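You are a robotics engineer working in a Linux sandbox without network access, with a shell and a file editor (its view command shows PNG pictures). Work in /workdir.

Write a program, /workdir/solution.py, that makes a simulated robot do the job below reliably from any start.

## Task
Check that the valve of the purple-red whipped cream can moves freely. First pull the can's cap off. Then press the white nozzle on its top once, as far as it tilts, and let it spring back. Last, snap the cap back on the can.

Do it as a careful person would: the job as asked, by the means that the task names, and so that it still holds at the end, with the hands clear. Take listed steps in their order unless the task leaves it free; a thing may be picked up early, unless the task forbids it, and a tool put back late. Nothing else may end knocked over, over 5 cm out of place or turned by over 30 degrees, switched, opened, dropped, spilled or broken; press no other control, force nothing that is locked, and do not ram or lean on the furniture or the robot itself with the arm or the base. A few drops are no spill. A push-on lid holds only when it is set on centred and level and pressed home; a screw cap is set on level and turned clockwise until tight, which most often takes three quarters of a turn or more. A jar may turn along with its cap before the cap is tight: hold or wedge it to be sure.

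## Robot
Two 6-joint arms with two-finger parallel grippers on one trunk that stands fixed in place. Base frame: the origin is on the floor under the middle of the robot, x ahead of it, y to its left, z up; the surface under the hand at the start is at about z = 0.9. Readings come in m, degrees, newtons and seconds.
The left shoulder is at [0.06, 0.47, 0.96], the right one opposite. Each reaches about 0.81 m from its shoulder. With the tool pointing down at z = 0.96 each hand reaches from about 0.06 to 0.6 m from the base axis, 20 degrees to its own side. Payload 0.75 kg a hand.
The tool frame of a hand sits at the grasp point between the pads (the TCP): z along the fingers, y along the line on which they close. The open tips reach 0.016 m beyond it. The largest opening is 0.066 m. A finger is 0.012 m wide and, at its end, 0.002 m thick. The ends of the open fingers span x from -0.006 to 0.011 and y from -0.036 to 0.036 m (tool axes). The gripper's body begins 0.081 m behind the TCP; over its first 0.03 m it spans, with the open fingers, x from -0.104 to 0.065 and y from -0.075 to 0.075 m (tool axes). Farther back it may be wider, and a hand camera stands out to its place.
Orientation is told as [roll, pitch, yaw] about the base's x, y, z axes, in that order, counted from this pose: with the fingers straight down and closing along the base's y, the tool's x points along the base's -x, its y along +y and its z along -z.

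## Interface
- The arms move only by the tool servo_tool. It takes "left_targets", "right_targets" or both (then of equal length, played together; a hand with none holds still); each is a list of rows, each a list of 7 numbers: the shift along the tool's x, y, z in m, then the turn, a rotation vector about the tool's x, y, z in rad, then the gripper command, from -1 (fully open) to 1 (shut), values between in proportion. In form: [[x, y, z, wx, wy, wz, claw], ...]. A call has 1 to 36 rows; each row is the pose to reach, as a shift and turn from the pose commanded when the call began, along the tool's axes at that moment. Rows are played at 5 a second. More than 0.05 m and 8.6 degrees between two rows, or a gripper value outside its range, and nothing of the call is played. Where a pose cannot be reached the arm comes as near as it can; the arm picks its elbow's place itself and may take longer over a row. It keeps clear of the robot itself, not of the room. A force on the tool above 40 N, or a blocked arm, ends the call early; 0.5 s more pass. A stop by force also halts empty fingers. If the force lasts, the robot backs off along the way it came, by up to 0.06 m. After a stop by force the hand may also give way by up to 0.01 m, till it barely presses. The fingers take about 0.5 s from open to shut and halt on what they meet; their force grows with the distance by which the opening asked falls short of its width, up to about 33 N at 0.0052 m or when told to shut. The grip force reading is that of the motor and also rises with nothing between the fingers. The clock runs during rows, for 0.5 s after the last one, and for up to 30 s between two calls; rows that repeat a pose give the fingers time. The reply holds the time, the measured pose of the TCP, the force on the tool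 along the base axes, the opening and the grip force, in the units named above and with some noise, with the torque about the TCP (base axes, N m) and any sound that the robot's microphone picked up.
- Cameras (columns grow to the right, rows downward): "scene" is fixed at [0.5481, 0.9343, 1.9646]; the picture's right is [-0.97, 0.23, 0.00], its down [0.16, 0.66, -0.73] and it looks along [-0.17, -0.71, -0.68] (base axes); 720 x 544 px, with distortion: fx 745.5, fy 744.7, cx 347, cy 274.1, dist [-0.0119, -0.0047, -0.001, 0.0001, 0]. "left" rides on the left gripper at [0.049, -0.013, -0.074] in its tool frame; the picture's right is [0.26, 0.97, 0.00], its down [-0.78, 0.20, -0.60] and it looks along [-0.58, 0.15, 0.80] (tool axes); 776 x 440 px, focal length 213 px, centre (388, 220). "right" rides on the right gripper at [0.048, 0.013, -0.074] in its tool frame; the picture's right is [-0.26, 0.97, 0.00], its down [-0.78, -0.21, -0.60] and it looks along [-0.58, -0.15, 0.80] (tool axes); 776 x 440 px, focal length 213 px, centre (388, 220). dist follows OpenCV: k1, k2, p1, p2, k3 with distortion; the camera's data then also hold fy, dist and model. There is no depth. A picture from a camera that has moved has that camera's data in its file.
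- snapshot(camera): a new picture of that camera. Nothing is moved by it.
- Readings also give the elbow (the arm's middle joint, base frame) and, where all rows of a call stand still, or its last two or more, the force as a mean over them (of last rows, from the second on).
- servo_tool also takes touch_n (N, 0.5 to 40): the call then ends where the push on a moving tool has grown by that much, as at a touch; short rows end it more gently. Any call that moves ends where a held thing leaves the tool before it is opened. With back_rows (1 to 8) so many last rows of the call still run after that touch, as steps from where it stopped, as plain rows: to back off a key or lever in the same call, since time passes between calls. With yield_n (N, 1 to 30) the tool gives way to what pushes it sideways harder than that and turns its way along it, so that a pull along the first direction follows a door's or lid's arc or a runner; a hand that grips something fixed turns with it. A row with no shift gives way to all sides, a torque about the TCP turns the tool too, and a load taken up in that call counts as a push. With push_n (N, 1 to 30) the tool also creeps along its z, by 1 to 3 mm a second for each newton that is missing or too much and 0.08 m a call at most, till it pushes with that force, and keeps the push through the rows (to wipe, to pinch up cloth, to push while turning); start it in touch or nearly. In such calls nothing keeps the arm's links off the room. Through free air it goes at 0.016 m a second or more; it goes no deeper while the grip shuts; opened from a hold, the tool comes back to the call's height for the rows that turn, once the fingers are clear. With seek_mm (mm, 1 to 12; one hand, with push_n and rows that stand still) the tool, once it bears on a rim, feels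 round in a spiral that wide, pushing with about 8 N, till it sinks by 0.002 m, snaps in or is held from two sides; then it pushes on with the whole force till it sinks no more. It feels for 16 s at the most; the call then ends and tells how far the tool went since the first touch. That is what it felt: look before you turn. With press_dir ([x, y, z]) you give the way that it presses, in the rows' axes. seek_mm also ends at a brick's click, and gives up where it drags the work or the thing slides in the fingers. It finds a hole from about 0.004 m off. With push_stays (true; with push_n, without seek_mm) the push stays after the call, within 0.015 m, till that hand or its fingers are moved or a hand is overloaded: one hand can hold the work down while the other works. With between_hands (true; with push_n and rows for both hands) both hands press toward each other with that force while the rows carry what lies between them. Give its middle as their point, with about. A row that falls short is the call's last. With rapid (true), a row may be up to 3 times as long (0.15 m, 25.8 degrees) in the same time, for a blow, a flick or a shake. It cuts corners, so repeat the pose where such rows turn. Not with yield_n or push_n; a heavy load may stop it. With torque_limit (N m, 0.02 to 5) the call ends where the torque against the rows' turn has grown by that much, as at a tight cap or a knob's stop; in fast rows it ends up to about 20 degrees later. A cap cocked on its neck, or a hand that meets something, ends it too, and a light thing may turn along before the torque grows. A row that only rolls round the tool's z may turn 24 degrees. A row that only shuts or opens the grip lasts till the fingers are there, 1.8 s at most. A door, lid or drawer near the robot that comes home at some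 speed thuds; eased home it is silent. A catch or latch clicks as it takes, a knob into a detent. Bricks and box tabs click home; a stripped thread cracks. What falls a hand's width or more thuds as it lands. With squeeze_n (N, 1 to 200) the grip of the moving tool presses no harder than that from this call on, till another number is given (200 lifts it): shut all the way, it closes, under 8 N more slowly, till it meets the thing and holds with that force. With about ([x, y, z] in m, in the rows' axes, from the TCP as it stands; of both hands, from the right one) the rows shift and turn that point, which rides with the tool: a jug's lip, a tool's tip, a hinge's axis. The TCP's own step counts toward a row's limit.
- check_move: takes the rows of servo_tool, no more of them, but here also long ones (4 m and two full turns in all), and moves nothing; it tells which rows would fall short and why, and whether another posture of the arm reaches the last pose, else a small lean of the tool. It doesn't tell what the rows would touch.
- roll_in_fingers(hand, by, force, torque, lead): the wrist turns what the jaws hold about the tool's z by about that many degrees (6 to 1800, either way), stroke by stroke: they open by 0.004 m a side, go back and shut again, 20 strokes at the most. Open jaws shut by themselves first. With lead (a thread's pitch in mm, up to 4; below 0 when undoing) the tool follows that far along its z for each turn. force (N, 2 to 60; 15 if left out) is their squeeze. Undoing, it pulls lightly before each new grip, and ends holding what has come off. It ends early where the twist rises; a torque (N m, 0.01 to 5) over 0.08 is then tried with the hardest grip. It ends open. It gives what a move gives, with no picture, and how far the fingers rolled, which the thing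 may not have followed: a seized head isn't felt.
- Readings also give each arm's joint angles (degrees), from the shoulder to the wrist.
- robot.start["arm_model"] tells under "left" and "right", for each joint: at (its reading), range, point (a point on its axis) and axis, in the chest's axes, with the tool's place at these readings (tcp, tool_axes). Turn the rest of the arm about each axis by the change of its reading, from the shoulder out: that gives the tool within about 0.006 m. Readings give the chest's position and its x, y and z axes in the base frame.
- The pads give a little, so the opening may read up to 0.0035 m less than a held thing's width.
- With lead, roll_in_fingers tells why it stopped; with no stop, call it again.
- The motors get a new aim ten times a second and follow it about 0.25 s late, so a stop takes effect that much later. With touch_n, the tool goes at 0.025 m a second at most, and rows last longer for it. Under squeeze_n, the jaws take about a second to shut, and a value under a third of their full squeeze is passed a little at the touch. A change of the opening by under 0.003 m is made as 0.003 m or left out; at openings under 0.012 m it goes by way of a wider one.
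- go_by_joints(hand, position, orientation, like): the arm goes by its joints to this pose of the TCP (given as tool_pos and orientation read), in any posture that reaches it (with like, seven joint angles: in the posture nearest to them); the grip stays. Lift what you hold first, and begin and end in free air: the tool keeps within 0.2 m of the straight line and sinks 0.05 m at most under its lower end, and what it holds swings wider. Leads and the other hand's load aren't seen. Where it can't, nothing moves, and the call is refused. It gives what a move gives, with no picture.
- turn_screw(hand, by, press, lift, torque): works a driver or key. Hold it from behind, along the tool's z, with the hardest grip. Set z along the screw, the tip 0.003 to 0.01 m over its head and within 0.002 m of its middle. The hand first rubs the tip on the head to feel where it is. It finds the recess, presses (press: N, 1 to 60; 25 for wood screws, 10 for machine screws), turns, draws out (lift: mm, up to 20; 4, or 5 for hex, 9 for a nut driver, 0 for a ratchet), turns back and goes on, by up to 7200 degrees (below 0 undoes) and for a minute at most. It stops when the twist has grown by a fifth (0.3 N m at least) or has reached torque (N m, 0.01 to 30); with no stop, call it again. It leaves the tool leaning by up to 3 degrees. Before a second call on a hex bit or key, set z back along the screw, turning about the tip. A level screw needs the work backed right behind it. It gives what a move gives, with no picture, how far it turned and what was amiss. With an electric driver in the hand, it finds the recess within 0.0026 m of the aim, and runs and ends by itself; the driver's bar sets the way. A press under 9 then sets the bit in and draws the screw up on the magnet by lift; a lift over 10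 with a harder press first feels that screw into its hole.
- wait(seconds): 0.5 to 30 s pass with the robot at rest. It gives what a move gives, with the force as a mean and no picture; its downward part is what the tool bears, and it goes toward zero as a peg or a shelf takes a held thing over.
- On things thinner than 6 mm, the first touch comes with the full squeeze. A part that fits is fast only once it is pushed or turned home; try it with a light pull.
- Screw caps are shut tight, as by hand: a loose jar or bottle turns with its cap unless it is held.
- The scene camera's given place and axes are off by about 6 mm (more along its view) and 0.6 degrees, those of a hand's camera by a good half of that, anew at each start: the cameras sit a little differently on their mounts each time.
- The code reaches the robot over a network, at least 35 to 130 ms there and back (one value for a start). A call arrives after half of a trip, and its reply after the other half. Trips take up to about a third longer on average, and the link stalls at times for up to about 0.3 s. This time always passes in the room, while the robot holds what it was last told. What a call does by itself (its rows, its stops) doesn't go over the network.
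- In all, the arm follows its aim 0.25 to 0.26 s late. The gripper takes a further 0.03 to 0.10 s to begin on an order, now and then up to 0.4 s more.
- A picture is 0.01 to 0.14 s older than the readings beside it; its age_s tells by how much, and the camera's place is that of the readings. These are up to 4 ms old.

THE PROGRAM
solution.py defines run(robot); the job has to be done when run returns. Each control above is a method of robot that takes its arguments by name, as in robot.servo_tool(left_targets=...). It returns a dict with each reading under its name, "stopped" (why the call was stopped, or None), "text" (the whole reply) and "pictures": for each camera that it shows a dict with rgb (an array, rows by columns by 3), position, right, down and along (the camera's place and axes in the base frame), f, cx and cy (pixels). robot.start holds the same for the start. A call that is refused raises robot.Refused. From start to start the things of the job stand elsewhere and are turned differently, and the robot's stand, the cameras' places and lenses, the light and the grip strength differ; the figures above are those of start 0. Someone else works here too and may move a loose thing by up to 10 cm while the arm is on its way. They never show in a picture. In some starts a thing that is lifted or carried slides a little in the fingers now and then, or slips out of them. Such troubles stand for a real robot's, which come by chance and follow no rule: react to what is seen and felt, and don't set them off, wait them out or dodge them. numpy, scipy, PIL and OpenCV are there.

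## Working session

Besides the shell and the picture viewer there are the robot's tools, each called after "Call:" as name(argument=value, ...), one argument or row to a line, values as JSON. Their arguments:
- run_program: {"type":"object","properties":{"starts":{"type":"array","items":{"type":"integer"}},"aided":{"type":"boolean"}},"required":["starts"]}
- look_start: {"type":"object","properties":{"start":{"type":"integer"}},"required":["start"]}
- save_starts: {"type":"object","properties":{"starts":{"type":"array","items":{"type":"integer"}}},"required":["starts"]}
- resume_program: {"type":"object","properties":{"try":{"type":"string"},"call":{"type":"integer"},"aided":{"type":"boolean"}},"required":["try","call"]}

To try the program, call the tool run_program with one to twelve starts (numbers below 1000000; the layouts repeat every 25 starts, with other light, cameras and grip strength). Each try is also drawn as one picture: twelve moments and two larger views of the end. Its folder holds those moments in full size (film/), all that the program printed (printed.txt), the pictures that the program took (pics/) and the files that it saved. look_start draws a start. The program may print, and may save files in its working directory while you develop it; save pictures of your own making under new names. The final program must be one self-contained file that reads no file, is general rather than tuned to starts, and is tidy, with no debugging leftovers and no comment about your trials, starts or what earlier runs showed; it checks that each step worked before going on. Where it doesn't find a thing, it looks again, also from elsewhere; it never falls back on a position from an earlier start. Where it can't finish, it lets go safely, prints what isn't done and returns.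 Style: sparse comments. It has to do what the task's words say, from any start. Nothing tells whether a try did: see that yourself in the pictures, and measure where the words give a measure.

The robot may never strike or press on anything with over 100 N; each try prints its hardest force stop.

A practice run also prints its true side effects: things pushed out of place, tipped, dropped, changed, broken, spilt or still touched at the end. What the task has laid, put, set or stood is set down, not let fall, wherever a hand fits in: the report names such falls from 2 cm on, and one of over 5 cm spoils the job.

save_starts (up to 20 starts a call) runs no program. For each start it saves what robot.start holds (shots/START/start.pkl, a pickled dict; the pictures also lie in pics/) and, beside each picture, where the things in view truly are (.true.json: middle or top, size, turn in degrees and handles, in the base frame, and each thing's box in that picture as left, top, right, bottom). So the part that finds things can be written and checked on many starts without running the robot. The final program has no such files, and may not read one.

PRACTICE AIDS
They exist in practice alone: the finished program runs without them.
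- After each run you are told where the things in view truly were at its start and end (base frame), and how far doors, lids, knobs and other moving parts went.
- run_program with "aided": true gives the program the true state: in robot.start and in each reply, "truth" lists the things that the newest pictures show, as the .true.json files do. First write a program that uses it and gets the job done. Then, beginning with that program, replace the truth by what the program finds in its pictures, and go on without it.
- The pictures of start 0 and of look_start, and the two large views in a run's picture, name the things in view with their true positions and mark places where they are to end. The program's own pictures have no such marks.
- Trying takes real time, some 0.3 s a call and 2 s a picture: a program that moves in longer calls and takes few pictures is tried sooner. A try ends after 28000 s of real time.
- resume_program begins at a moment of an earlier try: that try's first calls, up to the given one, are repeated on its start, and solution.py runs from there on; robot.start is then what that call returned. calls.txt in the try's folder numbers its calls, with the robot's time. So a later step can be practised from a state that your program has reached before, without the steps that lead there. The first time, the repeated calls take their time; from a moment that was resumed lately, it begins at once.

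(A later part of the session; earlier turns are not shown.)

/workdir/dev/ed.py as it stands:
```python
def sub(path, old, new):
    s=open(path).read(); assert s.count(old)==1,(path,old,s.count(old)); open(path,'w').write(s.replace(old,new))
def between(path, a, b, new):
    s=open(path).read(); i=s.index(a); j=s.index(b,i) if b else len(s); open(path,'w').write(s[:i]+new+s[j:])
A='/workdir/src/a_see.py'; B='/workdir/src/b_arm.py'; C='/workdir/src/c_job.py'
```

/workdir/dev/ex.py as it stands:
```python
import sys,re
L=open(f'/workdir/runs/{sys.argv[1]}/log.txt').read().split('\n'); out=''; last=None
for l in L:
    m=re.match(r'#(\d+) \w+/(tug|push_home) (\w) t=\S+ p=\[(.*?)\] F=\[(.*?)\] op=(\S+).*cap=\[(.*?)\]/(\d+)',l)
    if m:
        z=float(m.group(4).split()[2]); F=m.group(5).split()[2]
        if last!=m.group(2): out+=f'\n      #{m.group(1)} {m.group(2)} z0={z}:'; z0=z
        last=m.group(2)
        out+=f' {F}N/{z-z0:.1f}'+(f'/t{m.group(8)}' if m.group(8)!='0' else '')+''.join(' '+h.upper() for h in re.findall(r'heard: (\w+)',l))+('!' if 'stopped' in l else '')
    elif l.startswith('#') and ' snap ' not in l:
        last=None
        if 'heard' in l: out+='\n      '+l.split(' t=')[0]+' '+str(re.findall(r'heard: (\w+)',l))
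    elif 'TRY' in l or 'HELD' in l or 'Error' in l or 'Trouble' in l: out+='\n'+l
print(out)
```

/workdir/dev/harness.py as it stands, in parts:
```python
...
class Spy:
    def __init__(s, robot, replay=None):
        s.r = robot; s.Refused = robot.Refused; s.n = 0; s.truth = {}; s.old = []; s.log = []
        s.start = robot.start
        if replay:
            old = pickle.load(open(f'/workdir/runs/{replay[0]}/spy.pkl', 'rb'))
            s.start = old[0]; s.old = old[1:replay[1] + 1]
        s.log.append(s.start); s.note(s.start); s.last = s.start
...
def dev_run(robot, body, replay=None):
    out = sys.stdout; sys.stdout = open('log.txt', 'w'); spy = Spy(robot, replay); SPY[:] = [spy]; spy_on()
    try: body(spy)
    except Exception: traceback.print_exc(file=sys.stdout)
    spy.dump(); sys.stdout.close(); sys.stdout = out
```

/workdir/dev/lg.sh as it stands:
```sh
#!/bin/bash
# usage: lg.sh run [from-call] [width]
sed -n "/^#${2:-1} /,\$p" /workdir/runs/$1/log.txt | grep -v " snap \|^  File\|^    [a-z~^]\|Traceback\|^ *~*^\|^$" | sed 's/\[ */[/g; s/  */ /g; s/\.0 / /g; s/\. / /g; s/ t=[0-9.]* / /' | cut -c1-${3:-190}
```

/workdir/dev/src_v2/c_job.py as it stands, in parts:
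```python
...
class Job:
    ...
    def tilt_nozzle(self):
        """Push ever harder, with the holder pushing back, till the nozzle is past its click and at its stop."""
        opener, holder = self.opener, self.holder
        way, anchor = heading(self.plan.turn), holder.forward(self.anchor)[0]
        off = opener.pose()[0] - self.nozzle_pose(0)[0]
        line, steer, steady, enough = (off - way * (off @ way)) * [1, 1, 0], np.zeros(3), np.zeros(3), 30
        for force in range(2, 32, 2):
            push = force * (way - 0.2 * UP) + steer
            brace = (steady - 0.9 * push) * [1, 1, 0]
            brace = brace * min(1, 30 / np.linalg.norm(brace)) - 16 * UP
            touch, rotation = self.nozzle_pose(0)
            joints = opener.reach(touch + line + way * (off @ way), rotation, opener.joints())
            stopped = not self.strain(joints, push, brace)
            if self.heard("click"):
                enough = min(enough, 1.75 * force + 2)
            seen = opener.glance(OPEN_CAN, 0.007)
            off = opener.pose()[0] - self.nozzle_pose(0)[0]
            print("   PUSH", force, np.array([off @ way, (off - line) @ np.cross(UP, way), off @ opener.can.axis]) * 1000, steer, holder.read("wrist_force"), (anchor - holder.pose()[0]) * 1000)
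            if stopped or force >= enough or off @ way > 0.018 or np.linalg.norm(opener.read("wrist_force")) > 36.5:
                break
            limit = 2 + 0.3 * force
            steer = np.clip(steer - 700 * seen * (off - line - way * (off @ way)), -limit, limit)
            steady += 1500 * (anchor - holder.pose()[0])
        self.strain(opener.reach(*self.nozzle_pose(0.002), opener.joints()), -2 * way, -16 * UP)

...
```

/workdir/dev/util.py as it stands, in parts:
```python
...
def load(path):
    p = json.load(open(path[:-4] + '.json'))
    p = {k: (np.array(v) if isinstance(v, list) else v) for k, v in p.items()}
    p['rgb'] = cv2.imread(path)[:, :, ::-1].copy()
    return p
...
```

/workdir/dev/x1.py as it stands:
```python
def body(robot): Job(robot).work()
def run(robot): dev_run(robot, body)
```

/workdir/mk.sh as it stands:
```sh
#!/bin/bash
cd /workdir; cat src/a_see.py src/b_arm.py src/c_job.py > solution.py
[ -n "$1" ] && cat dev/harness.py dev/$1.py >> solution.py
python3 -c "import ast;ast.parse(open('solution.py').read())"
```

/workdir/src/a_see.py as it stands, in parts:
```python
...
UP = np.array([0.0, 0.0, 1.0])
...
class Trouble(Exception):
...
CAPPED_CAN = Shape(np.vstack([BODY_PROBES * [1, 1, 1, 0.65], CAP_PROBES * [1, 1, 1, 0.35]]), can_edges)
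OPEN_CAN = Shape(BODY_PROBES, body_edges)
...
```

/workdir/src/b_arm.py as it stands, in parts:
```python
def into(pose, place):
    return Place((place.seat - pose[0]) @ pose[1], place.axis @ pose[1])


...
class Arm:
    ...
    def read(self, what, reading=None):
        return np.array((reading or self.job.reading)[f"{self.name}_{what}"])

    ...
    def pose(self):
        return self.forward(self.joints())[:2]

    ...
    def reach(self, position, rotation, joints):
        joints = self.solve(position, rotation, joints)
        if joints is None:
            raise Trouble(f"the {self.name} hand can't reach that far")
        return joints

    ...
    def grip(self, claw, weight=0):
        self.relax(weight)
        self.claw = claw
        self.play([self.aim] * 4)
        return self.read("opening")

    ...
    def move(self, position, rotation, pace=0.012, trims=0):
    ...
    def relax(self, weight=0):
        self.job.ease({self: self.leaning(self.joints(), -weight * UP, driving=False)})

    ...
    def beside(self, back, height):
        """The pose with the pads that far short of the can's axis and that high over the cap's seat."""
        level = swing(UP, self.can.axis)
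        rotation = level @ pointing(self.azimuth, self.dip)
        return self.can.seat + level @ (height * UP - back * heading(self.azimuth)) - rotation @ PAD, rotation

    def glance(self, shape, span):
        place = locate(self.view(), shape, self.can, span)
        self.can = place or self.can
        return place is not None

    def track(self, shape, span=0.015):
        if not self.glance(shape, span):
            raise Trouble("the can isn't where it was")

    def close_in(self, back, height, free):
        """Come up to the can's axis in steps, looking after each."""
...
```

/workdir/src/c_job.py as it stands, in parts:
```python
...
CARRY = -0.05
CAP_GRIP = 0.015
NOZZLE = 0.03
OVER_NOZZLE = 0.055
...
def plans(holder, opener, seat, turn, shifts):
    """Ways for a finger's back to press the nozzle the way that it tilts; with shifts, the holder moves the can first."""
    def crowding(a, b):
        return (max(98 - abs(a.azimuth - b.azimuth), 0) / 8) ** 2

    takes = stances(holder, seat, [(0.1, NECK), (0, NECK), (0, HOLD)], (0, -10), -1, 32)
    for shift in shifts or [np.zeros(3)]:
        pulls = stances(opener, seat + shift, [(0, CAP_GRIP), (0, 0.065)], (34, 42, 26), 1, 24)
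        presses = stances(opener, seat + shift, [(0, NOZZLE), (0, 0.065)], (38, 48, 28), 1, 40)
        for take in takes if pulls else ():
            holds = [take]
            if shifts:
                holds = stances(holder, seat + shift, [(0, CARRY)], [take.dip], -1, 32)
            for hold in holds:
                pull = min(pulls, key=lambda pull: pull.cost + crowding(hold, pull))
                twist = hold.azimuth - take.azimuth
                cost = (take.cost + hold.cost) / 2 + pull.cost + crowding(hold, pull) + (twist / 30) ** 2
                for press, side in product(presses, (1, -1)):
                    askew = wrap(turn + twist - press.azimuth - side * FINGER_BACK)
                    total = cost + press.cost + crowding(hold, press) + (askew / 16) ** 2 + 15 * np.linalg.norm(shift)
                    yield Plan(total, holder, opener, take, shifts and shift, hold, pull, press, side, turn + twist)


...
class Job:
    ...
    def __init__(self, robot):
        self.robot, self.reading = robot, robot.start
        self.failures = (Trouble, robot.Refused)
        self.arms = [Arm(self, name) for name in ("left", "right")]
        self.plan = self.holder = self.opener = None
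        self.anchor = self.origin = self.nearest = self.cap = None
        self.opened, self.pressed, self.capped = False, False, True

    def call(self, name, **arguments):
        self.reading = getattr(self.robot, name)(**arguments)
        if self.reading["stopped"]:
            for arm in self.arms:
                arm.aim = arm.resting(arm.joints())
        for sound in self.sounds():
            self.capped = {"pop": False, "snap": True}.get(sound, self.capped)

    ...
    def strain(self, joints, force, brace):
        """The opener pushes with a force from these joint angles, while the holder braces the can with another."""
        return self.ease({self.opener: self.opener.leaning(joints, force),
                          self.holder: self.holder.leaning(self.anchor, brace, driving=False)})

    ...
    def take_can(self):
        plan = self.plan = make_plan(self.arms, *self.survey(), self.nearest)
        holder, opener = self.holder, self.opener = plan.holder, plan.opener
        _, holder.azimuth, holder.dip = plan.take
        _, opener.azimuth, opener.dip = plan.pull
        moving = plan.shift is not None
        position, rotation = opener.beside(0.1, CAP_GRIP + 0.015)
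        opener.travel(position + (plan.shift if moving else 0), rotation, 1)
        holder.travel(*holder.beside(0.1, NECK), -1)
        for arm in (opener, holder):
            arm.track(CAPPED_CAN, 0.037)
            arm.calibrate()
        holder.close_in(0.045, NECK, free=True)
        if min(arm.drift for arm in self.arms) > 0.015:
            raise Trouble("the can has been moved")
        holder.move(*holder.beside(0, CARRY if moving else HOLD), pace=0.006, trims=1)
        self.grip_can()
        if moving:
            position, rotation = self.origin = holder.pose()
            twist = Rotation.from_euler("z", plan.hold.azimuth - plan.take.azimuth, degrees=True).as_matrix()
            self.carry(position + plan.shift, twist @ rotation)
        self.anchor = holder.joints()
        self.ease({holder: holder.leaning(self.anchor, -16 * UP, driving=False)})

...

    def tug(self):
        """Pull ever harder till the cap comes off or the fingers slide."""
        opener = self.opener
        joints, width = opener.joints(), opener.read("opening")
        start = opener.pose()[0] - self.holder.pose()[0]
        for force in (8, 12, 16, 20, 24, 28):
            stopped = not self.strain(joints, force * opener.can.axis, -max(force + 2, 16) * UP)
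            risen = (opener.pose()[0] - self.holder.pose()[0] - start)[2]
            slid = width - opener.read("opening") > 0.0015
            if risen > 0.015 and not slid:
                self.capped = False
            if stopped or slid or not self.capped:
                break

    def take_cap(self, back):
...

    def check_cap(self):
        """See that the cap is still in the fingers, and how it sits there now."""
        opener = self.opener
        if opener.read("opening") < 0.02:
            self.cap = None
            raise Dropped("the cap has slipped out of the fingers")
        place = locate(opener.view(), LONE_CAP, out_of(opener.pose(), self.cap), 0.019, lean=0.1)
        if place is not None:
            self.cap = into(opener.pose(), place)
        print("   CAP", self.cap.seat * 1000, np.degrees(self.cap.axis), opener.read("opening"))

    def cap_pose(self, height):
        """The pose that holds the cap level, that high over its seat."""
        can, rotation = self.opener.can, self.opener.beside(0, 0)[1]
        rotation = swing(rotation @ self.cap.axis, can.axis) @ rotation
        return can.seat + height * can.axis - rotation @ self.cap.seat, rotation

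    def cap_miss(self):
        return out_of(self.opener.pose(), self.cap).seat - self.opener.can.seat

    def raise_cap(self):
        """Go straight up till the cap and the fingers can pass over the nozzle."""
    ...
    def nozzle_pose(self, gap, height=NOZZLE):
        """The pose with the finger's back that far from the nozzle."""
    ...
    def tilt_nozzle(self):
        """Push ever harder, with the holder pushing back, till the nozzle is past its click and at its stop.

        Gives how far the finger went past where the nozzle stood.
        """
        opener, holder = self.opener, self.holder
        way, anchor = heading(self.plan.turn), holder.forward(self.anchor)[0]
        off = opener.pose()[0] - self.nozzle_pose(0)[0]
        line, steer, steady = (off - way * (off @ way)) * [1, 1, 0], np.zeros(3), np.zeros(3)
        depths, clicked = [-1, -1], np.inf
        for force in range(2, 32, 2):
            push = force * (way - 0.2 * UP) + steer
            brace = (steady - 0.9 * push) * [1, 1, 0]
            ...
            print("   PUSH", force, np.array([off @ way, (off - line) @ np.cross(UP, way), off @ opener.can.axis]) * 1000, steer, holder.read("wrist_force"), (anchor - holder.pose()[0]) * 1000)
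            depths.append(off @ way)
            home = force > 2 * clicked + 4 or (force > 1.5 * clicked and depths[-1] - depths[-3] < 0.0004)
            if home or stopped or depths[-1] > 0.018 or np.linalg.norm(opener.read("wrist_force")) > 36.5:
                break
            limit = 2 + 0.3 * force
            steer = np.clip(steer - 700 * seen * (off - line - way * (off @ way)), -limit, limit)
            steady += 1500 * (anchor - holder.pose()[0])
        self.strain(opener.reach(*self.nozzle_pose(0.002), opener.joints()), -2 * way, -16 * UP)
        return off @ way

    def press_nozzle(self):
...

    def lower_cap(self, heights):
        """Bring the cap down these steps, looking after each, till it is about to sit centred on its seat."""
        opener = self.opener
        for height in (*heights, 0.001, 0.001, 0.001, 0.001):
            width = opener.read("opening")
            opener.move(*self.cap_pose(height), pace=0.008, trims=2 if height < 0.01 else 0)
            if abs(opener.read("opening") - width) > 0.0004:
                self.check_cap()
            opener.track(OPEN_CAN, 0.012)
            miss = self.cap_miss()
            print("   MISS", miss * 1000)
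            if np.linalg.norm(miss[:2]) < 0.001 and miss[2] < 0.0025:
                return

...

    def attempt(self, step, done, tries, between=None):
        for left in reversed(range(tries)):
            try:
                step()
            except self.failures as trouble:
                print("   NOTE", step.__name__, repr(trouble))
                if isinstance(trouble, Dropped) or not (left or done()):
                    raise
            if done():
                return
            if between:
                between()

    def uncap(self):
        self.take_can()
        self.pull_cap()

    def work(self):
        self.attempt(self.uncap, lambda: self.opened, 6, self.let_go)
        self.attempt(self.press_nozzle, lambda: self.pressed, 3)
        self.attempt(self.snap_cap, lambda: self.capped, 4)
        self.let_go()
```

View /workdir/pics/lc.png

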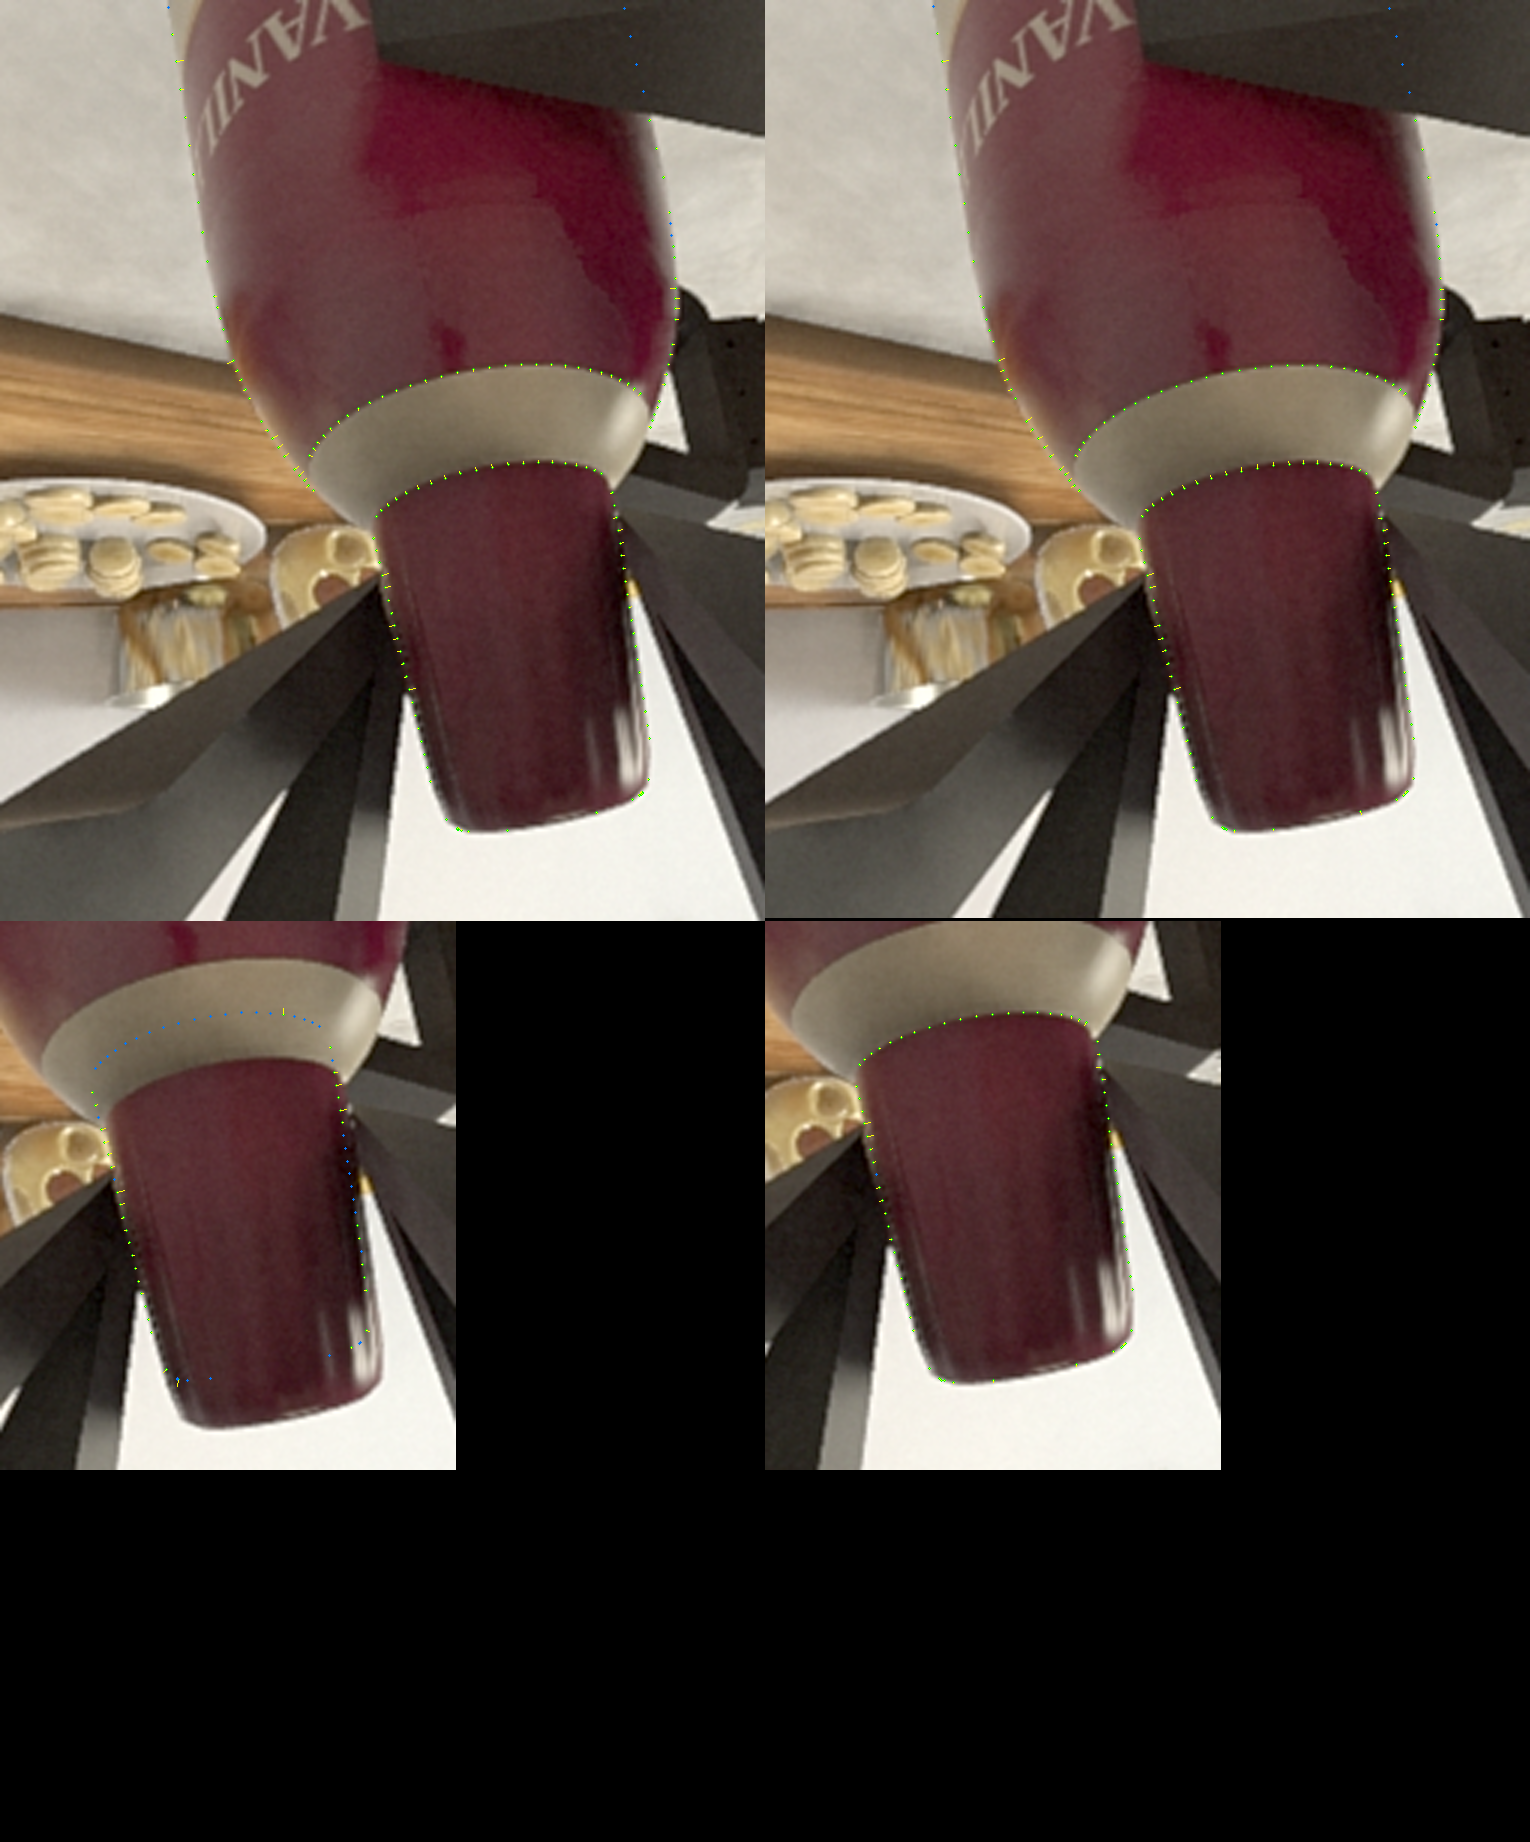

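```bash
cd /workdir && python3 - <<'E'
exec(open('/workdir/dev/ed.py').read())
sub(C,'CAP_GRIP = 0.015\n','# The fingers pull best hooked round the cap\'s rim, but to push they must be clear of the can.\nPULL_GRIP = 0.01\nPUSH_GRIP = 0.017\n')
sub(C,'[(0, CAP_GRIP), (0, 0.065)]','[(0, PULL_GRIP), (0, 0.065)]')
sub(C,'opener.beside(0.1, CAP_GRIP + 0.015)','opener.beside(0.1, PULL_GRIP + 0.016)')
between(C,'    def tug(self):','    def check_cap(self):','''    def take_cap(self, back, height):
        opener = self.opener
        opener.track(CAPPED_CAN, 0.025)
        opener.close_in(back, height, free=False)
        if not 0.029 < opener.grip(1) < 0.039:
            opener.grip(-1)
            raise Trouble("the cap isn't between the fingers")
        opener.glance(CAPPED_CAN, 0.007)
        self.cap = into(opener.pose(), opener.can)

    def leave_cap(self):
        self.opener.grip(-1, weight=6)
        self.opener.relax()
        self.cap = None

    def tug(self, forces):
        """Pull ever harder, till the cap comes off or the fingers slide up it."""
        opener = self.opener
        joints, start = opener.joints(), opener.pose()[0]
        for force in forces:
            stopped = not self.strain(joints, force * opener.can.axis, -max(force + 2, 16) * UP)
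            if stopped or not self.capped or (opener.pose()[0] - start)[2] > 0.008:
                break
        self.call("wait", seconds=0.5)
        if self.capped:
            self.check_cap()
            opener.glance(OPEN_CAN, 0.012)
            self.capped = self.cap_miss()[2] < 0.004

    def pull_cap(self):
        for back, lower in ((0.04, 0), (0, 0.002), (0, 0.004)):
            self.take_cap(back, PULL_GRIP - lower)
            self.tug((8, 12, 16, 20, 24, 28))
            if not self.capped:
                self.opened = True
                return
            self.leave_cap()
        raise Trouble("the cap doesn't come off")

''')
between(C,'    def lower_cap(self','    def attempt(','''    def lower_cap(self, heights=()):
        """Bring the cap down by these heights, looking after each, till it is centred just over its seat."""
        opener = self.opener
        for height in (*heights, 0.002, 0.002, 0.002, 0.002):
            opener.track(OPEN_CAN, 0.012)
            miss, width = self.cap_miss(), opener.read("opening")
            print("   MISS", miss * 1000)
            if np.linalg.norm(miss[:2]) < 0.0012 and miss[2] < 0.0035:
                return
            opener.move(*self.cap_pose(height), pace=0.008, trims=2 if height < 0.01 else 0)
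            if abs(opener.read("opening") - width) > 0.0004 or height < 0.01:
                self.check_cap()

    def set_cap_on(self):
        self.raise_cap()
        self.opener.move(*self.cap_pose(OVER_NOZZLE), trims=1)
        self.check_cap()
        self.lower_cap((0.02, 0.004))
        self.leave_cap()

    def push_home(self):
        opener = self.opener
        for force in (3, 8, 13, 18, 23, 27, 31):
            stopped = not self.strain(opener.joints(), -force * opener.can.axis, -10 * UP)
            print("   MISS", self.cap_miss() * 1000)
            if self.capped:
                return
            if stopped or np.linalg.norm(self.cap_miss()[:2]) > 0.003:
                break
        # A snap can go unheard, so try the cap with a light pull.
        self.capped = True
        self.tug((4, 7))

    def snap_cap(self):
        if self.cap:
            self.set_cap_on()
        if not self.capped:
            self.take_cap(0, PUSH_GRIP)
            self.check_cap()
            self.lower_cap()
            self.push_home()
            if self.capped:
                self.leave_cap()
        if not self.capped:
            raise Trouble("the cap doesn't snap on")

''')
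sub(C,'''        Gives how far the finger went past where the nozzle stood.
        """''','"""')
sub(C,'''past its click and at its stop.

"""''','''past its click and at its stop."""''')
sub(C,'''        self.strain(opener.reach(*self.nozzle_pose(0.002), opener.joints()), -2 * way, -16 * UP)
        return off @ way
''','''        self.pressed = self.pressed or 0.006 < max(depths) < 0.013
        self.strain(opener.reach(*self.nozzle_pose(0.002), opener.joints()), -2 * way, -16 * UP)
''')
E
grep -n "def tilt_nozzle" -A4 src/c_job.py; ./mk.sh x1
```

```text
299:    def tilt_nozzle(self):
300-        """Push ever harder, with the holder pushing back, till the nozzle is past its click and at its stop."""
301-        opener, holder = self.opener, self.holder
302-        way, anchor = heading(self.plan.turn), holder.forward(self.anchor)[0]
303-        off = opener.pose()[0] - self.nozzle_pose(0)[0]
```

Call:
run_program(
  starts=[19,7,21,11],
  aided=true,
)

```text
start 19: the program ran to its end; ended at 40 s after 33 calls; force stops 0; side effects: cream can is still touched; cream can/cap is still touched; picture: runs/026_start19/film.png
truly, at the start (base frame, m): whipped cream can middle [0.422, 0.001, 0.984], turned 31.0 degrees; can cap middle [0.422, 0.001, 1.088], turned 31.0 degrees; stemless glass middle [0.62, 0.59, 0.96], turned -92.0 degrees; measuring jug middle [0.325, 0.84, 0.972], turned -80.0 degrees
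truly, at the end (base frame, m): whipped cream can middle [0.422, 0.001, 0.984], turned 31.0 degrees; cream nozzle middle [0.422, 0.001, 1.083], turned to -0.0 degrees (shut 0.0, open 14.0); can cap middle [0.422, 0.001, 1.128], turned 31.0 degrees; banana slice middle [0.635, 0.002, 0.937], turned 74.0 degrees; banana slice middle [0.647, 0.031, 0.934], turned -38.0 degrees; banana slice middle [0.666, -0.026, 0.939], turned -150.0 degrees; banana slice middle [0.666, 0.004, 0.931], turned 46.0 degrees; banana slice middle [0.667, 0.052, 0.931], turned -120.0 degrees; banana slice middle [0.697, -0.021, 0.932], turned 129.0 degrees; embossed plate middle [0.702, 0.026, 0.929], turned -78.0 degrees; banana slice middle [0.701, 0.091, 0.936], turned 159.0 degrees; banana slice middle [0.718, 0.032, 0.939], turned 99.0 degrees; banana slice middle [0.728, 0.002, 0.946], turned -93.0 degrees; banana slice middle [0.726, 0.0, 0.939], turned -176.0 degrees; banana slice middle [0.725, 0.0, 0.931], turned 101.0 degrees; banana slice middle [0.727, -0.03, 0.934], turned -65.0 degrees
truly, parts that move: stand mixer beater turns from 0 (shut) to 180 (open) degrees: 0 at the start, 0 to 0 on the way, 0 at the end; cream nozzle turns from 0 (shut) to 14 (open) degrees: -0 at the start, -0 to -0 on the way, -0 at the end

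start 7: the program ran to its end; ended at 45 s after 38 calls; force stops 0; side effects: cream can is still touched; cream can/cap is still touched; picture: runs/026_start7/film.png
truly, at the start (base frame, m): whipped cream can middle [0.379, -0.115, 0.984], turned -12.0 degrees; can cap middle [0.379, -0.115, 1.088], turned -12.0 degrees; measuring jug middle [0.375, 0.69, 0.972], turned -80.0 degrees; kitchen scale tare button middle [0.498, 0.599, 0.919], slid to -0.0 (shut 0.0, open 0.002); kitchen scale middle [0.58, 0.66, 0.909], turned -86.0 degrees; stemless glass middle [0.67, 0.44, 0.96], turned -92.0 degrees
truly, at the end (base frame, m): whipped cream can middle [0.378, -0.114, 0.984], turned -11.0 degrees; cream nozzle middle [0.378, -0.113, 1.083], turned to -0.0 degrees (shut 0.0, open 14.0); can cap middle [0.378, -0.113, 1.109], turned -11.0 degrees; valve stem middle [0.378, -0.114, 1.068], turned to -0.0 degrees (shut -14.0, open 14.0); banana slice middle [0.685, -0.148, 0.937], turned 74.0 degrees; banana slice middle [0.697, -0.119, 0.934], turned -38.0 degrees; banana slice middle [0.717, -0.098, 0.931], turned -120.0 degrees; banana slice middle [0.716, -0.146, 0.931], turned 46.0 degrees; banana slice middle [0.716, -0.176, 0.939], turned -150.0 degrees; banana slice middle [0.747, -0.171, 0.932], turned 129.0 degrees; banana slice middle [0.751, -0.059, 0.936], turned 159.0 degrees; embossed plate middle [0.752, -0.124, 0.929], turned -78.0 degrees; banana slice middle [0.768, -0.118, 0.939], turned 99.0 degrees; banana slice middle [0.778, -0.116, 0.94], turned -81.0 degrees; banana slice middle [0.776, -0.084, 0.932], turned 74.0 degrees; banana slice middle [0.776, -0.15, 0.939], turned -176.0 degrees
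truly, parts that move: kitchen scale tare button slides from 0 (shut) to 2 (open) mm: -0 at the start, -0 to -0 on the way, -0 at the end; cream nozzle turns from 0 (shut) to 14 (open) degrees: -0 at the start, -0 to -0 on the way, -0 at the end; valve stem turns from -14 (shut) to 14 (open) degrees: -0 at the start, -0 to -0 on the way, -0 at the end

start 21: the program ran to its end; ended at 38 s after 30 calls; force stops 0; side effects: cream can is still touched; cream can/cap is still touched; picture: runs/026_start21/film.png
truly, at the start (base frame, m): whipped cream can middle [0.358, -0.022, 0.984], turned -6.0 degrees; can cap middle [0.358, -0.022, 1.088], turned -6.0 degrees; stand mixer beater middle [0.67, -0.61, 1.031], turned to 0.0 degrees (shut 0.0, open 180.0); mixer bowl middle [0.67, -0.628, 1.016], turned -90.0 degrees
truly, at the end (base frame, m): whipped cream can middle [0.358, -0.022, 0.984], turned -5.0 degrees; cream nozzle middle [0.358, -0.022, 1.083], turned to -0.0 degrees (shut 0.0, open 14.0); can cap middle [0.359, -0.021, 1.105], turned -6.0 degrees; valve stem middle [0.358, -0.022, 1.068], turned to 0.0 degrees (shut -14.0, open 14.0); banana slice middle [0.697, -0.169, 0.934], turned -38.0 degrees; banana slice middle [0.685, -0.198, 0.937], turned 74.0 degrees; banana slice middle [0.717, -0.148, 0.931], turned -120.0 degrees; glass of banana pudding middle [0.765, -0.027, 0.98], turned -92.0 degrees; banana slice middle [0.716, -0.196, 0.931], turned 46.0 degrees; banana slice middle [0.751, -0.109, 0.936], turned 159.0 degrees; banana slice middle [0.716, -0.226, 0.939], turned -150.0 degrees; embossed plate middle [0.752, -0.174, 0.929], turned -78.0 degrees; banana slice middle [0.78, -0.104, 0.94], turned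 -10.0 degrees; banana slice middle [0.776, -0.134, 0.932], turned 74.0 degrees; banana slice middle [0.768, -0.168, 0.939], turned 99.0 degrees
truly, parts that move: stand mixer beater turns from 0 (shut) to 180 (open) degrees: 0 at the start, 0 to 0 on the way, 0 at the end; cream nozzle turns from 0 (shut) to 14 (open) degrees: -0 at the start, -0 to -0 on the way, -0 at the end; valve stem turns from -14 (shut) to 14 (open) degrees: 0 at the start, 0 to 0 on the way, 0 at the end

start 11: the program ran to its end; ended at 46 s after 38 calls; force stops 0; side effects: cream can is still touched; cream can/cap is still touched; picture: runs/026_start11/film.png
truly, at the start (base frame, m): whipped cream can middle [0.384, -0.029, 0.984], turned 55.0 degrees; can cap middle [0.384, -0.029, 1.088], turned 55.0 degrees; measuring jug middle [0.425, 0.74, 0.972], turned -80.0 degrees; kitchen scale tare button middle [0.548, 0.649, 0.919], slid to -0.0 (shut 0.0, open 0.002)
truly, at the end (base frame, m): whipped cream can middle [0.384, -0.029, 0.984], turned 55.0 degrees; cream nozzle middle [0.384, -0.029, 1.083], turned to 0.0 degrees (shut 0.0, open 14.0); can cap middle [0.385, -0.03, 1.103], turned 55.0 degrees; banana slice middle [0.735, -0.098, 0.937], turned 74.0 degrees; banana slice middle [0.747, -0.069, 0.934], turned -38.0 degrees; banana slice middle [0.767, -0.048, 0.931], turned -120.0 degrees; banana slice middle [0.766, -0.096, 0.931], turned 46.0 degrees; banana slice middle [0.766, -0.126, 0.939], turned -150.0 degrees; banana slice middle [0.801, -0.009, 0.936], turned 159.0 degrees; embossed plate middle [0.802, -0.074, 0.929], turned -78.0 degrees; banana slice middle [0.797, -0.121, 0.932], turned 129.0 degrees; banana slice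 middle [0.818, -0.068, 0.939], turned 99.0 degrees
truly, parts that move: kitchen scale tare button slides from 0 (shut) to 2 (open) mm: -0 at the start, -0 to -0 on the way, -0 at the end; cream nozzle turns from 0 (shut) to 14 (open) degrees: 0 at the start, 0 to 0 on the way, 0 at the end
```

```bash
cd /workdir && tail -22 runs/026_start19/log.txt | cut -c1-200; python3 - <<'E'
import pickle
L=pickle.load(open('/workdir/runs/026_start19/spy.pkl','rb')); print(L[-1]['text'][:900]); print(list(L[-1]))
E
```

```text
  File "solution.py", line 955, in work
    self.attempt(self.uncap, lambda: self.opened, 6, self.let_go)
    ~~~~~~~~~~~~^^^^^^^^^^^^^^^^^^^^^^^^^^^^^^^^^^^^^^^^^^^^^^^^^
  File "solution.py", line 940, in attempt
    step()
    ~~~~^^
  File "solution.py", line 952, in uncap
    self.pull_cap()
    ~~~~~~~~~~~~~^^
  File "solution.py", line 800, in pull_cap
    self.tug((8, 12, 16, 20, 24, 28))
    ~~~~~~~~^^^^^^^^^^^^^^^^^^^^^^^^^
  File "solution.py", line 791, in tug
    self.call("wait", seconds=0.5)
    ~~~~~~~~~^^^^^^^^^^^^^^^^^^^^^
  File "solution.py", line 641, in call
    self.reading = getattr(self.robot, name)(**arguments)
                   ~~~~~~~~~~~~~~~~~~~~~~~~~^^^^^^^^^^^^^
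  File "solution.py", line 989, in call
    h = k.get('hand') or [x[:-8] for x in k if x.endswith('_targets')][0]
                         ~~~~~~~~~~~~~~~~~~~~~~~~~~~~~~~~~~~~~~~~~~~~~^^^
IndexError: list index out of range
clock: 40.0
left_tool_pos: [0.4194, 0.0015, 1.1228]
left_orientation: [-0.6, -54.2, -50.6]
left_wrist_force: [0.4, 0.1, -7.4]
left_mean force: [-0.14, 1.06, -8.5]
left_ft_torque: [-0.3, -0.24, -0.03]
left_opening: 0.0347
left_grip_force: 32.5
left_joint angles: [52.9, 13.6, 0.0, 76.0, -2.1, 36.3, 3.0]
left_elbow: [0.1368, 0.3669, 1.2379]
right_tool_pos: [0.4247, -0.0068, 1.0223]
right_orientation: [2.2, -88.2, 49.7]
right_wrist_force: [-0.6, 0.0, 14.7]
right_mean force: [-0.98, 0.25, 14.06]
right_ft_torque: [0.61, -0.48, -0.09]
right_opening: 0.0648
right_grip_force: 33.2
right_joint angles: [51.7, 20.2, 0.0, 109.6, -0.3, -38.0, 0.3]
right_elbow: [0.1588, -0.345, 1.2209]
chest position: [-0.0, -0.0, 0.9599]
chest axes: [[1.0, 0.0, 0.0002], [0.0, 1.0, -0.0001], [-0.0002, 0.0001, 1.0]]
['stopped', 'text', 'clock', 'left_tool_pos', 'left_orientation', 'left_wrist_force', 'left_mean force', 'left_ft_torque', 'left_opening', 'left_grip_force', 'left_joint angles', 'left_elbow', 'right_tool_pos', 'right_orientation', 'right_wrist_force', 'right_mean force', 'right_ft_torque', 'right_opening', 'right_grip_force', 'right_joint angles', 'right_elbow', 'chest position', 'chest axes', 'truth', 'pictures']
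```

```bash
cd /workdir && python3 - <<'E'
exec(open('/workdir/dev/ed.py').read())
sub('/workdir/dev/harness.py',"h = k.get('hand') or [x[:-8] for x in k if x.endswith('_targets')][0]","h = s.h = k.get('hand') or ([x[:-8] for x in k if x.endswith('_targets')] or [s.h])[0]")
sub('/workdir/dev/harness.py',"s.n = 0;","s.n = 0; s.h = 'left';")
between(C,'    def attempt(',None,'''    def attempt(self, step, done, tries, between=None):
        for _ in range(tries):
            try:
                step()
            except self.failures as trouble:
                self.trouble = trouble
                print("   NOTE", step.__name__, repr(trouble))
            if done():
                return
            if between:
                between()

    def uncap(self):
        self.take_can()
        self.pull_cap()

    def work(self):
        self.attempt(self.uncap, lambda: self.opened, 6, self.let_go)
        if self.opened:
            self.attempt(self.press_nozzle, lambda: self.pressed, 3)
            self.attempt(self.snap_cap, lambda: self.capped, 5)

    def undone(self):
        done = self.opened, self.pressed, self.opened and self.capped
        return [step for step, done in zip(self.STEPS, done) if not done]


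def run(robot):
    job = Job(robot)
    for part in (job.work, job.let_go):
        try:
            part()
        except Exception as trouble:
            job.trouble = trouble
            print("   NOTE", traceback.format_exc())
    if job.undone():
        print(f"Not done: {', '.join(job.undone())} ({job.trouble}).")
''')
sub(C,'self.nearest = self.cap = None','self.nearest = self.cap = self.trouble = None')
open('/workdir/dev/x1.py','w').write('body = run\ndef run(robot): dev_run(robot, body)\n')
E
./mk.sh x1
```

```text
(no output)
```

Call:
run_program(
  starts=[19,7,21,11],
  aided=true,
)

```text
start 19: the program ran to its end; ended at 114 s after 106 calls; force stops 0; side effects: none; picture: runs/027_start19/film.png
truly, at the start (base frame, m): whipped cream can middle [0.422, 0.001, 0.984], turned 31.0 degrees; can cap middle [0.422, 0.001, 1.088], turned 31.0 degrees; stemless glass middle [0.62, 0.59, 0.96], turned -92.0 degrees; measuring jug middle [0.325, 0.84, 0.972], turned -80.0 degrees
truly, at the end (base frame, m): whipped cream can middle [0.423, 0.0, 0.984], turned 30.0 degrees; can cap middle [0.423, 0.0, 1.088], turned 21.0 degrees; banana slice middle [0.635, 0.002, 0.937], turned 74.0 degrees; banana slice middle [0.647, 0.031, 0.934], turned -38.0 degrees; banana slice middle [0.666, -0.026, 0.939], turned -150.0 degrees; banana slice middle [0.667, 0.052, 0.931], turned -120.0 degrees; banana slice middle [0.666, 0.004, 0.931], turned 46.0 degrees; banana slice middle [0.697, -0.021, 0.932], turned 129.0 degrees; vanilla wafer middle [0.713, 0.189, 1.009], turned -114.0 degrees; vanilla wafer middle [0.717, 0.16, 1.005], turned -92.0 degrees; banana slice middle [0.701, 0.091, 0.936], turned 159.0 degrees; glass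 of banana pudding middle [0.715, 0.173, 0.98], turned -92.0 degrees; embossed plate middle [0.702, 0.026, 0.929], turned -78.0 degrees; stand mixer beater middle [0.62, -0.41, 1.031], turned to 0.0 degrees (shut 0.0, open 180.0); banana slice middle [0.718, 0.032, 0.939], turned 99.0 degrees; banana slice middle [0.727, -0.03, 0.934], turned -65.0 degrees
truly, parts that move: stand mixer beater turns from 0 (shut) to 180 (open) degrees: 0 at the start, 0 to 0 on the way, 0 at the end; cream nozzle turns from 0 (shut) to 14 (open) degrees: -0 at the start, -0 to 14 on the way, 0 at the end; valve stem turns from -14 (shut) to 14 (open) degrees: 0 at the start, -0.8 to 0.6 on the way, -0 at the end

start 7: the program ran to its end; ended at 109 s after 106 calls; force stops 0; side effects: none; picture: runs/027_start7/film.png
truly, at the start (base frame, m): whipped cream can middle [0.379, -0.115, 0.984], turned -12.0 degrees; can cap middle [0.379, -0.115, 1.088], turned -12.0 degrees; measuring jug middle [0.375, 0.69, 0.972], turned -80.0 degrees; kitchen scale tare button middle [0.498, 0.599, 0.919], slid to -0.0 (shut 0.0, open 0.002); kitchen scale middle [0.58, 0.66, 0.909], turned -86.0 degrees; stemless glass middle [0.67, 0.44, 0.96], turned -92.0 degrees
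truly, at the end (base frame, m): whipped cream can middle [0.377, -0.114, 0.984], turned -13.0 degrees; can cap middle [0.377, -0.114, 1.088], turned -25.0 degrees; banana slice middle [0.685, -0.148, 0.937], turned 74.0 degrees; banana slice middle [0.697, -0.119, 0.934], turned -38.0 degrees; banana slice middle [0.717, -0.098, 0.931], turned -120.0 degrees; banana slice middle [0.716, -0.146, 0.931], turned 46.0 degrees
truly, parts that move: kitchen scale tare button slides from 0 (shut) to 2 (open) mm: -0 at the start, -0 to -0 on the way, -0 at the end; cream nozzle turns from 0 (shut) to 14 (open) degrees: 0 at the start, 0 to 14 on the way, -0 at the end; valve stem turns from -14 (shut) to 14 (open) degrees: -0 at the start, -3.9 to 0.3 on the way, -0 at the end

start 21: the program ran to its end; ended at 106 s after 96 calls; force stops 0; side effects: none; picture: runs/027_start21/film.png
truly, at the start (base frame, m): whipped cream can middle [0.358, -0.022, 0.984], turned -6.0 degrees; can cap middle [0.358, -0.022, 1.088], turned -6.0 degrees; stand mixer beater middle [0.67, -0.61, 1.031], turned to 0.0 degrees (shut 0.0, open 180.0); mixer bowl middle [0.67, -0.628, 1.016], turned -90.0 degrees
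truly, at the end (base frame, m): whipped cream can middle [0.358, -0.022, 0.984], turned -6.0 degrees; can cap middle [0.358, -0.022, 1.088], turned -12.0 degrees; banana slice middle [0.685, -0.198, 0.937], turned 74.0 degrees; banana slice middle [0.697, -0.169, 0.934], turned -38.0 degrees
truly, parts that move: stand mixer beater turns from 0 (shut) to 180 (open) degrees: 0 at the start, 0 to 0 on the way, 0 at the end; cream nozzle turns from 0 (shut) to 14 (open) degrees: 0 at the start, 0 to 14 on the way, 0 at the end; valve stem turns from -14 (shut) to 14 (open) degrees: 0 at the start, -1.7 to 0.7 on the way, 0 at the end

start 11: the program ran to its end; ended at 92 s after 83 calls; force stops 0; side effects: none; picture: runs/027_start11/film.png
truly, at the start (base frame, m): whipped cream can middle [0.384, -0.029, 0.984], turned 55.0 degrees; can cap middle [0.384, -0.029, 1.088], turned 55.0 degrees; measuring jug middle [0.425, 0.74, 0.972], turned -80.0 degrees; kitchen scale tare button middle [0.548, 0.649, 0.919], slid to -0.0 (shut 0.0, open 0.002)
truly, at the end (base frame, m): whipped cream can middle [0.384, -0.029, 0.984], turned 55.0 degrees; cream nozzle middle [0.384, -0.029, 1.083], turned to 0.0 degrees (shut 0.0, open 14.0); valve stem middle [0.384, -0.029, 1.068], turned to -0.0 degrees (shut -14.0, open 14.0); can cap middle [0.38, -0.025, 1.085], turned 43.0 degrees; banana slice middle [0.735, -0.098, 0.937], turned 74.0 degrees
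truly, parts that move: kitchen scale tare button slides from 0 (shut) to 2 (open) mm: -0 at the start, -0 to -0 on the way, -0 at the end; cream nozzle turns from 0 (shut) to 14 (open) degrees: -0 at the start, -0 to 14 on the way, 0 at the end; valve stem turns from -14 (shut) to 14 (open) degrees: 0 at the start, -2.1 to 0 on the way, -0 at the end
```

```bash
cd /workdir && dev/lg.sh 027_start11 56 190 | grep -v "move miss\|zero " | sed 's/noz=[^ ]* //' | head -70; for s in 19 7 21; do python3 dev/ex.py 027_start$s; done
```

```text
#56 press_nozzle/tilt_nozzle l p=[380.4 -43.2 1100.5] F=[-2 -19 12] op=33.7 can=[384 -29 984]/0/55 cap=[379 -48 1110]/15/81 
 loc body [75 87 87 87 87] seat=[387.6 -31.8 1064.8] lean=[0.8 -0.5] moved=[-0 0 -0.2]
 PUSH 12 [8.2 -0.6 0.8] [-3.6 2.6 -3.4] [5.4 12.7 12.9] [-0.3 -0 0.1]
#58 press_nozzle/tilt_nozzle l p=[380.2 -43 1100.6] F=[0 -27 16] op=33.7 can=[384 -29 984]/0/55 cap=[379 -48 1111]/15/81 
 loc body [75 88 88 88 88] seat=[387.7 -31.8 1064.9] lean=[0.8 -0.4] moved=[0.1 0 0.1]
 PUSH 14 [8.1 -0.3 0.9] [-3.9 2.8 -4 ] [9.5 18 14.1] [-0.3 -0 0.1]
#60 press_nozzle/tilt_nozzle l p=[371 -51.2 1107.9] F=[-5 14 -5] op=33.7 can=[384 -29 984]/0/55 cap=[370 -56 1118]/16/81 
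#61 press_nozzle/move l p=[368.7 -57.2 1103.6] F=[-6 19 -8] op=33.7 can=[384 -29 984]/0/55 cap=[367 -62 1114]/16/82 
 loc body [75 85 85 85 85] seat=[387.4 -31.7 1065.1] lean=[0.7 -0.4] moved=[-0.4 0.1 0.3]
#63 raise_cap/move l p=[367.4 -57.4 1131.7] F=[-8 20 -10] op=33.7 can=[384 -29 984]/0/55 cap=[366 -63 1142]/16/82 
 loc cap [94 86 86 86 86] seat=[363.6 -68.8 1119.7] lean=[11.9 9 ] moved=[-0.3 -0 -0.2]
 CAP [11.4 -0.1 12.7] [-47.6 -0.6 -31.9] 0.0337
#65 set_cap_on/move l p=[388.2 -25.1 1131.6] F=[10 -18 7] op=33.7 can=[384 -29 984]/0/55 cap=[387 -31 1147]/1/54 
#66 set_cap_on/move l p=[387.2 -23.3 1129.2] F=[11 -17 7] op=33.7 can=[384 -29 984]/0/55 cap=[386 -29 1145]/1/54 
 loc cap [91 91 91 91 91] seat=[387.9 -32 1120.5] lean=[0.7 -0.4] moved=[0.2 -0.2 0.3]
 CAP [11 0 12.8] [-47.6 -0.4 -31.9] 0.0337
 loc body [11 25 28 28 34] None
 NOTE snap_cap Trouble("the can isn't where it was")
 loc cap [91 91 91 91 91] seat=[388 -32.1 1120.5] lean=[0.7 -0.4] moved=[0 -0 0.]
 CAP [11 0 12.8] [-47.6 -0.4 -31.9] 0.0337
 loc body [11 35 29 29 34] None
 NOTE snap_cap Trouble("the can isn't where it was")
 loc cap [92 91 91 91 91] seat=[388 -31.9 1120.5] lean=[0.7 -0.4] moved=[0 0.1 0 ]
 CAP [11 0.1 12.8] [-47.6 -0.4 -31.9] 0.0337
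 loc body [13 28 29 24 35] None
 NOTE snap_cap Trouble("the can isn't where it was")
 loc cap [91 90 90 90 90] seat=[387.9 -31.9 1120.5] lean=[0.8 -0.5] moved=[-0.1 0 -0 ]
 CAP [11 0.1 12.7] [-47.6 -0.3 -31.9] 0.0337
 loc body [12 34 34 34 34] None
 NOTE snap_cap Trouble("the can isn't where it was")
 loc cap [92 91 91 91 91] seat=[388 -31.8 1120.5] lean=[0.7 -0.5] moved=[0 0.1 0 ]
 CAP [11.1 0.2 12.6] [-47.6 -0.4 -31.9] 0.0337
 loc body [12 34 34 34 34] None
 NOTE snap_cap Trouble("the can isn't where it was")
#77 grip/relax l p=[388.7 -23.2 1133 ] F=[-5 10 -8] op=33.7 can=[384 -29 984]/0/55 cap=[387 -29 1148]/1/54 
#78 back_off/grip l p=[388.8 -23.3 1133.8] F=[0 1 -1] op=65.6 can=[384 -29 984]/0/55 cap=[380 -26 1085]/10/43 
#79 back_off/move l p=[315.9 81.5 1140.3] F=[6 -11 3] op=65.6 can=[384 -29 984]/0/55 cap=[380 -26 1085]/10/43 
#80 grip/relax r p=[388.7 -37.3 1022.7] F=[0 0 0] op=64.6 can=[384 -29 984]/0/55 cap=[380 -25 1085]/10/43 
#81 back_off/grip r p=[388.8 -37.3 1022.7] F=[0 1 -3] op=66 can=[384 -29 984]/0/55 cap=[380 -25 1085]/10/43 
#82 back_off/move r p=[387.9 -38.3 1064.6] F=[-1 0 -11] op=66 can=[384 -29 984]/0/55 cap=[380 -25 1085]/10/43 
#83 back_off/move r p=[329.9 -145.4 1069.8] F=[9 10 -3] op=66 can=[384 -29 984]/0/55 cap=[380 -25 1085]/10/43 

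      #31 tug z0=1095.6: -8N/0.0/t2 POP -7N/1.3/t2
      #51 press_nozzle/tilt_nozzle l ['click']
      #95 push_home z0=1090.0: 8N/0.0 16N/-0.2 18N/-0.4 22N/-1.2 SNAP

      #30 tug z0=1085.2: -15N/0.0 -7N/20.2/t3 POP -6N/20.6/t3
      #53 press_nozzle/tilt_nozzle r ['click']
      #95 push_home z0=1090.2: 5N/0.0 19N/-0.3 14N/-0.4 26N/-1.1 SNAP

      #29 tug z0=1087.3: -6N/0.0/t2 POP -4N/2.4/t2
      #51 press_nozzle/tilt_nozzle r ['click']
      #86 push_home z0=1084.5: 6N/0.0/t1 17N/-0.1/t1 24N/-0.9/t1 SNAP
```

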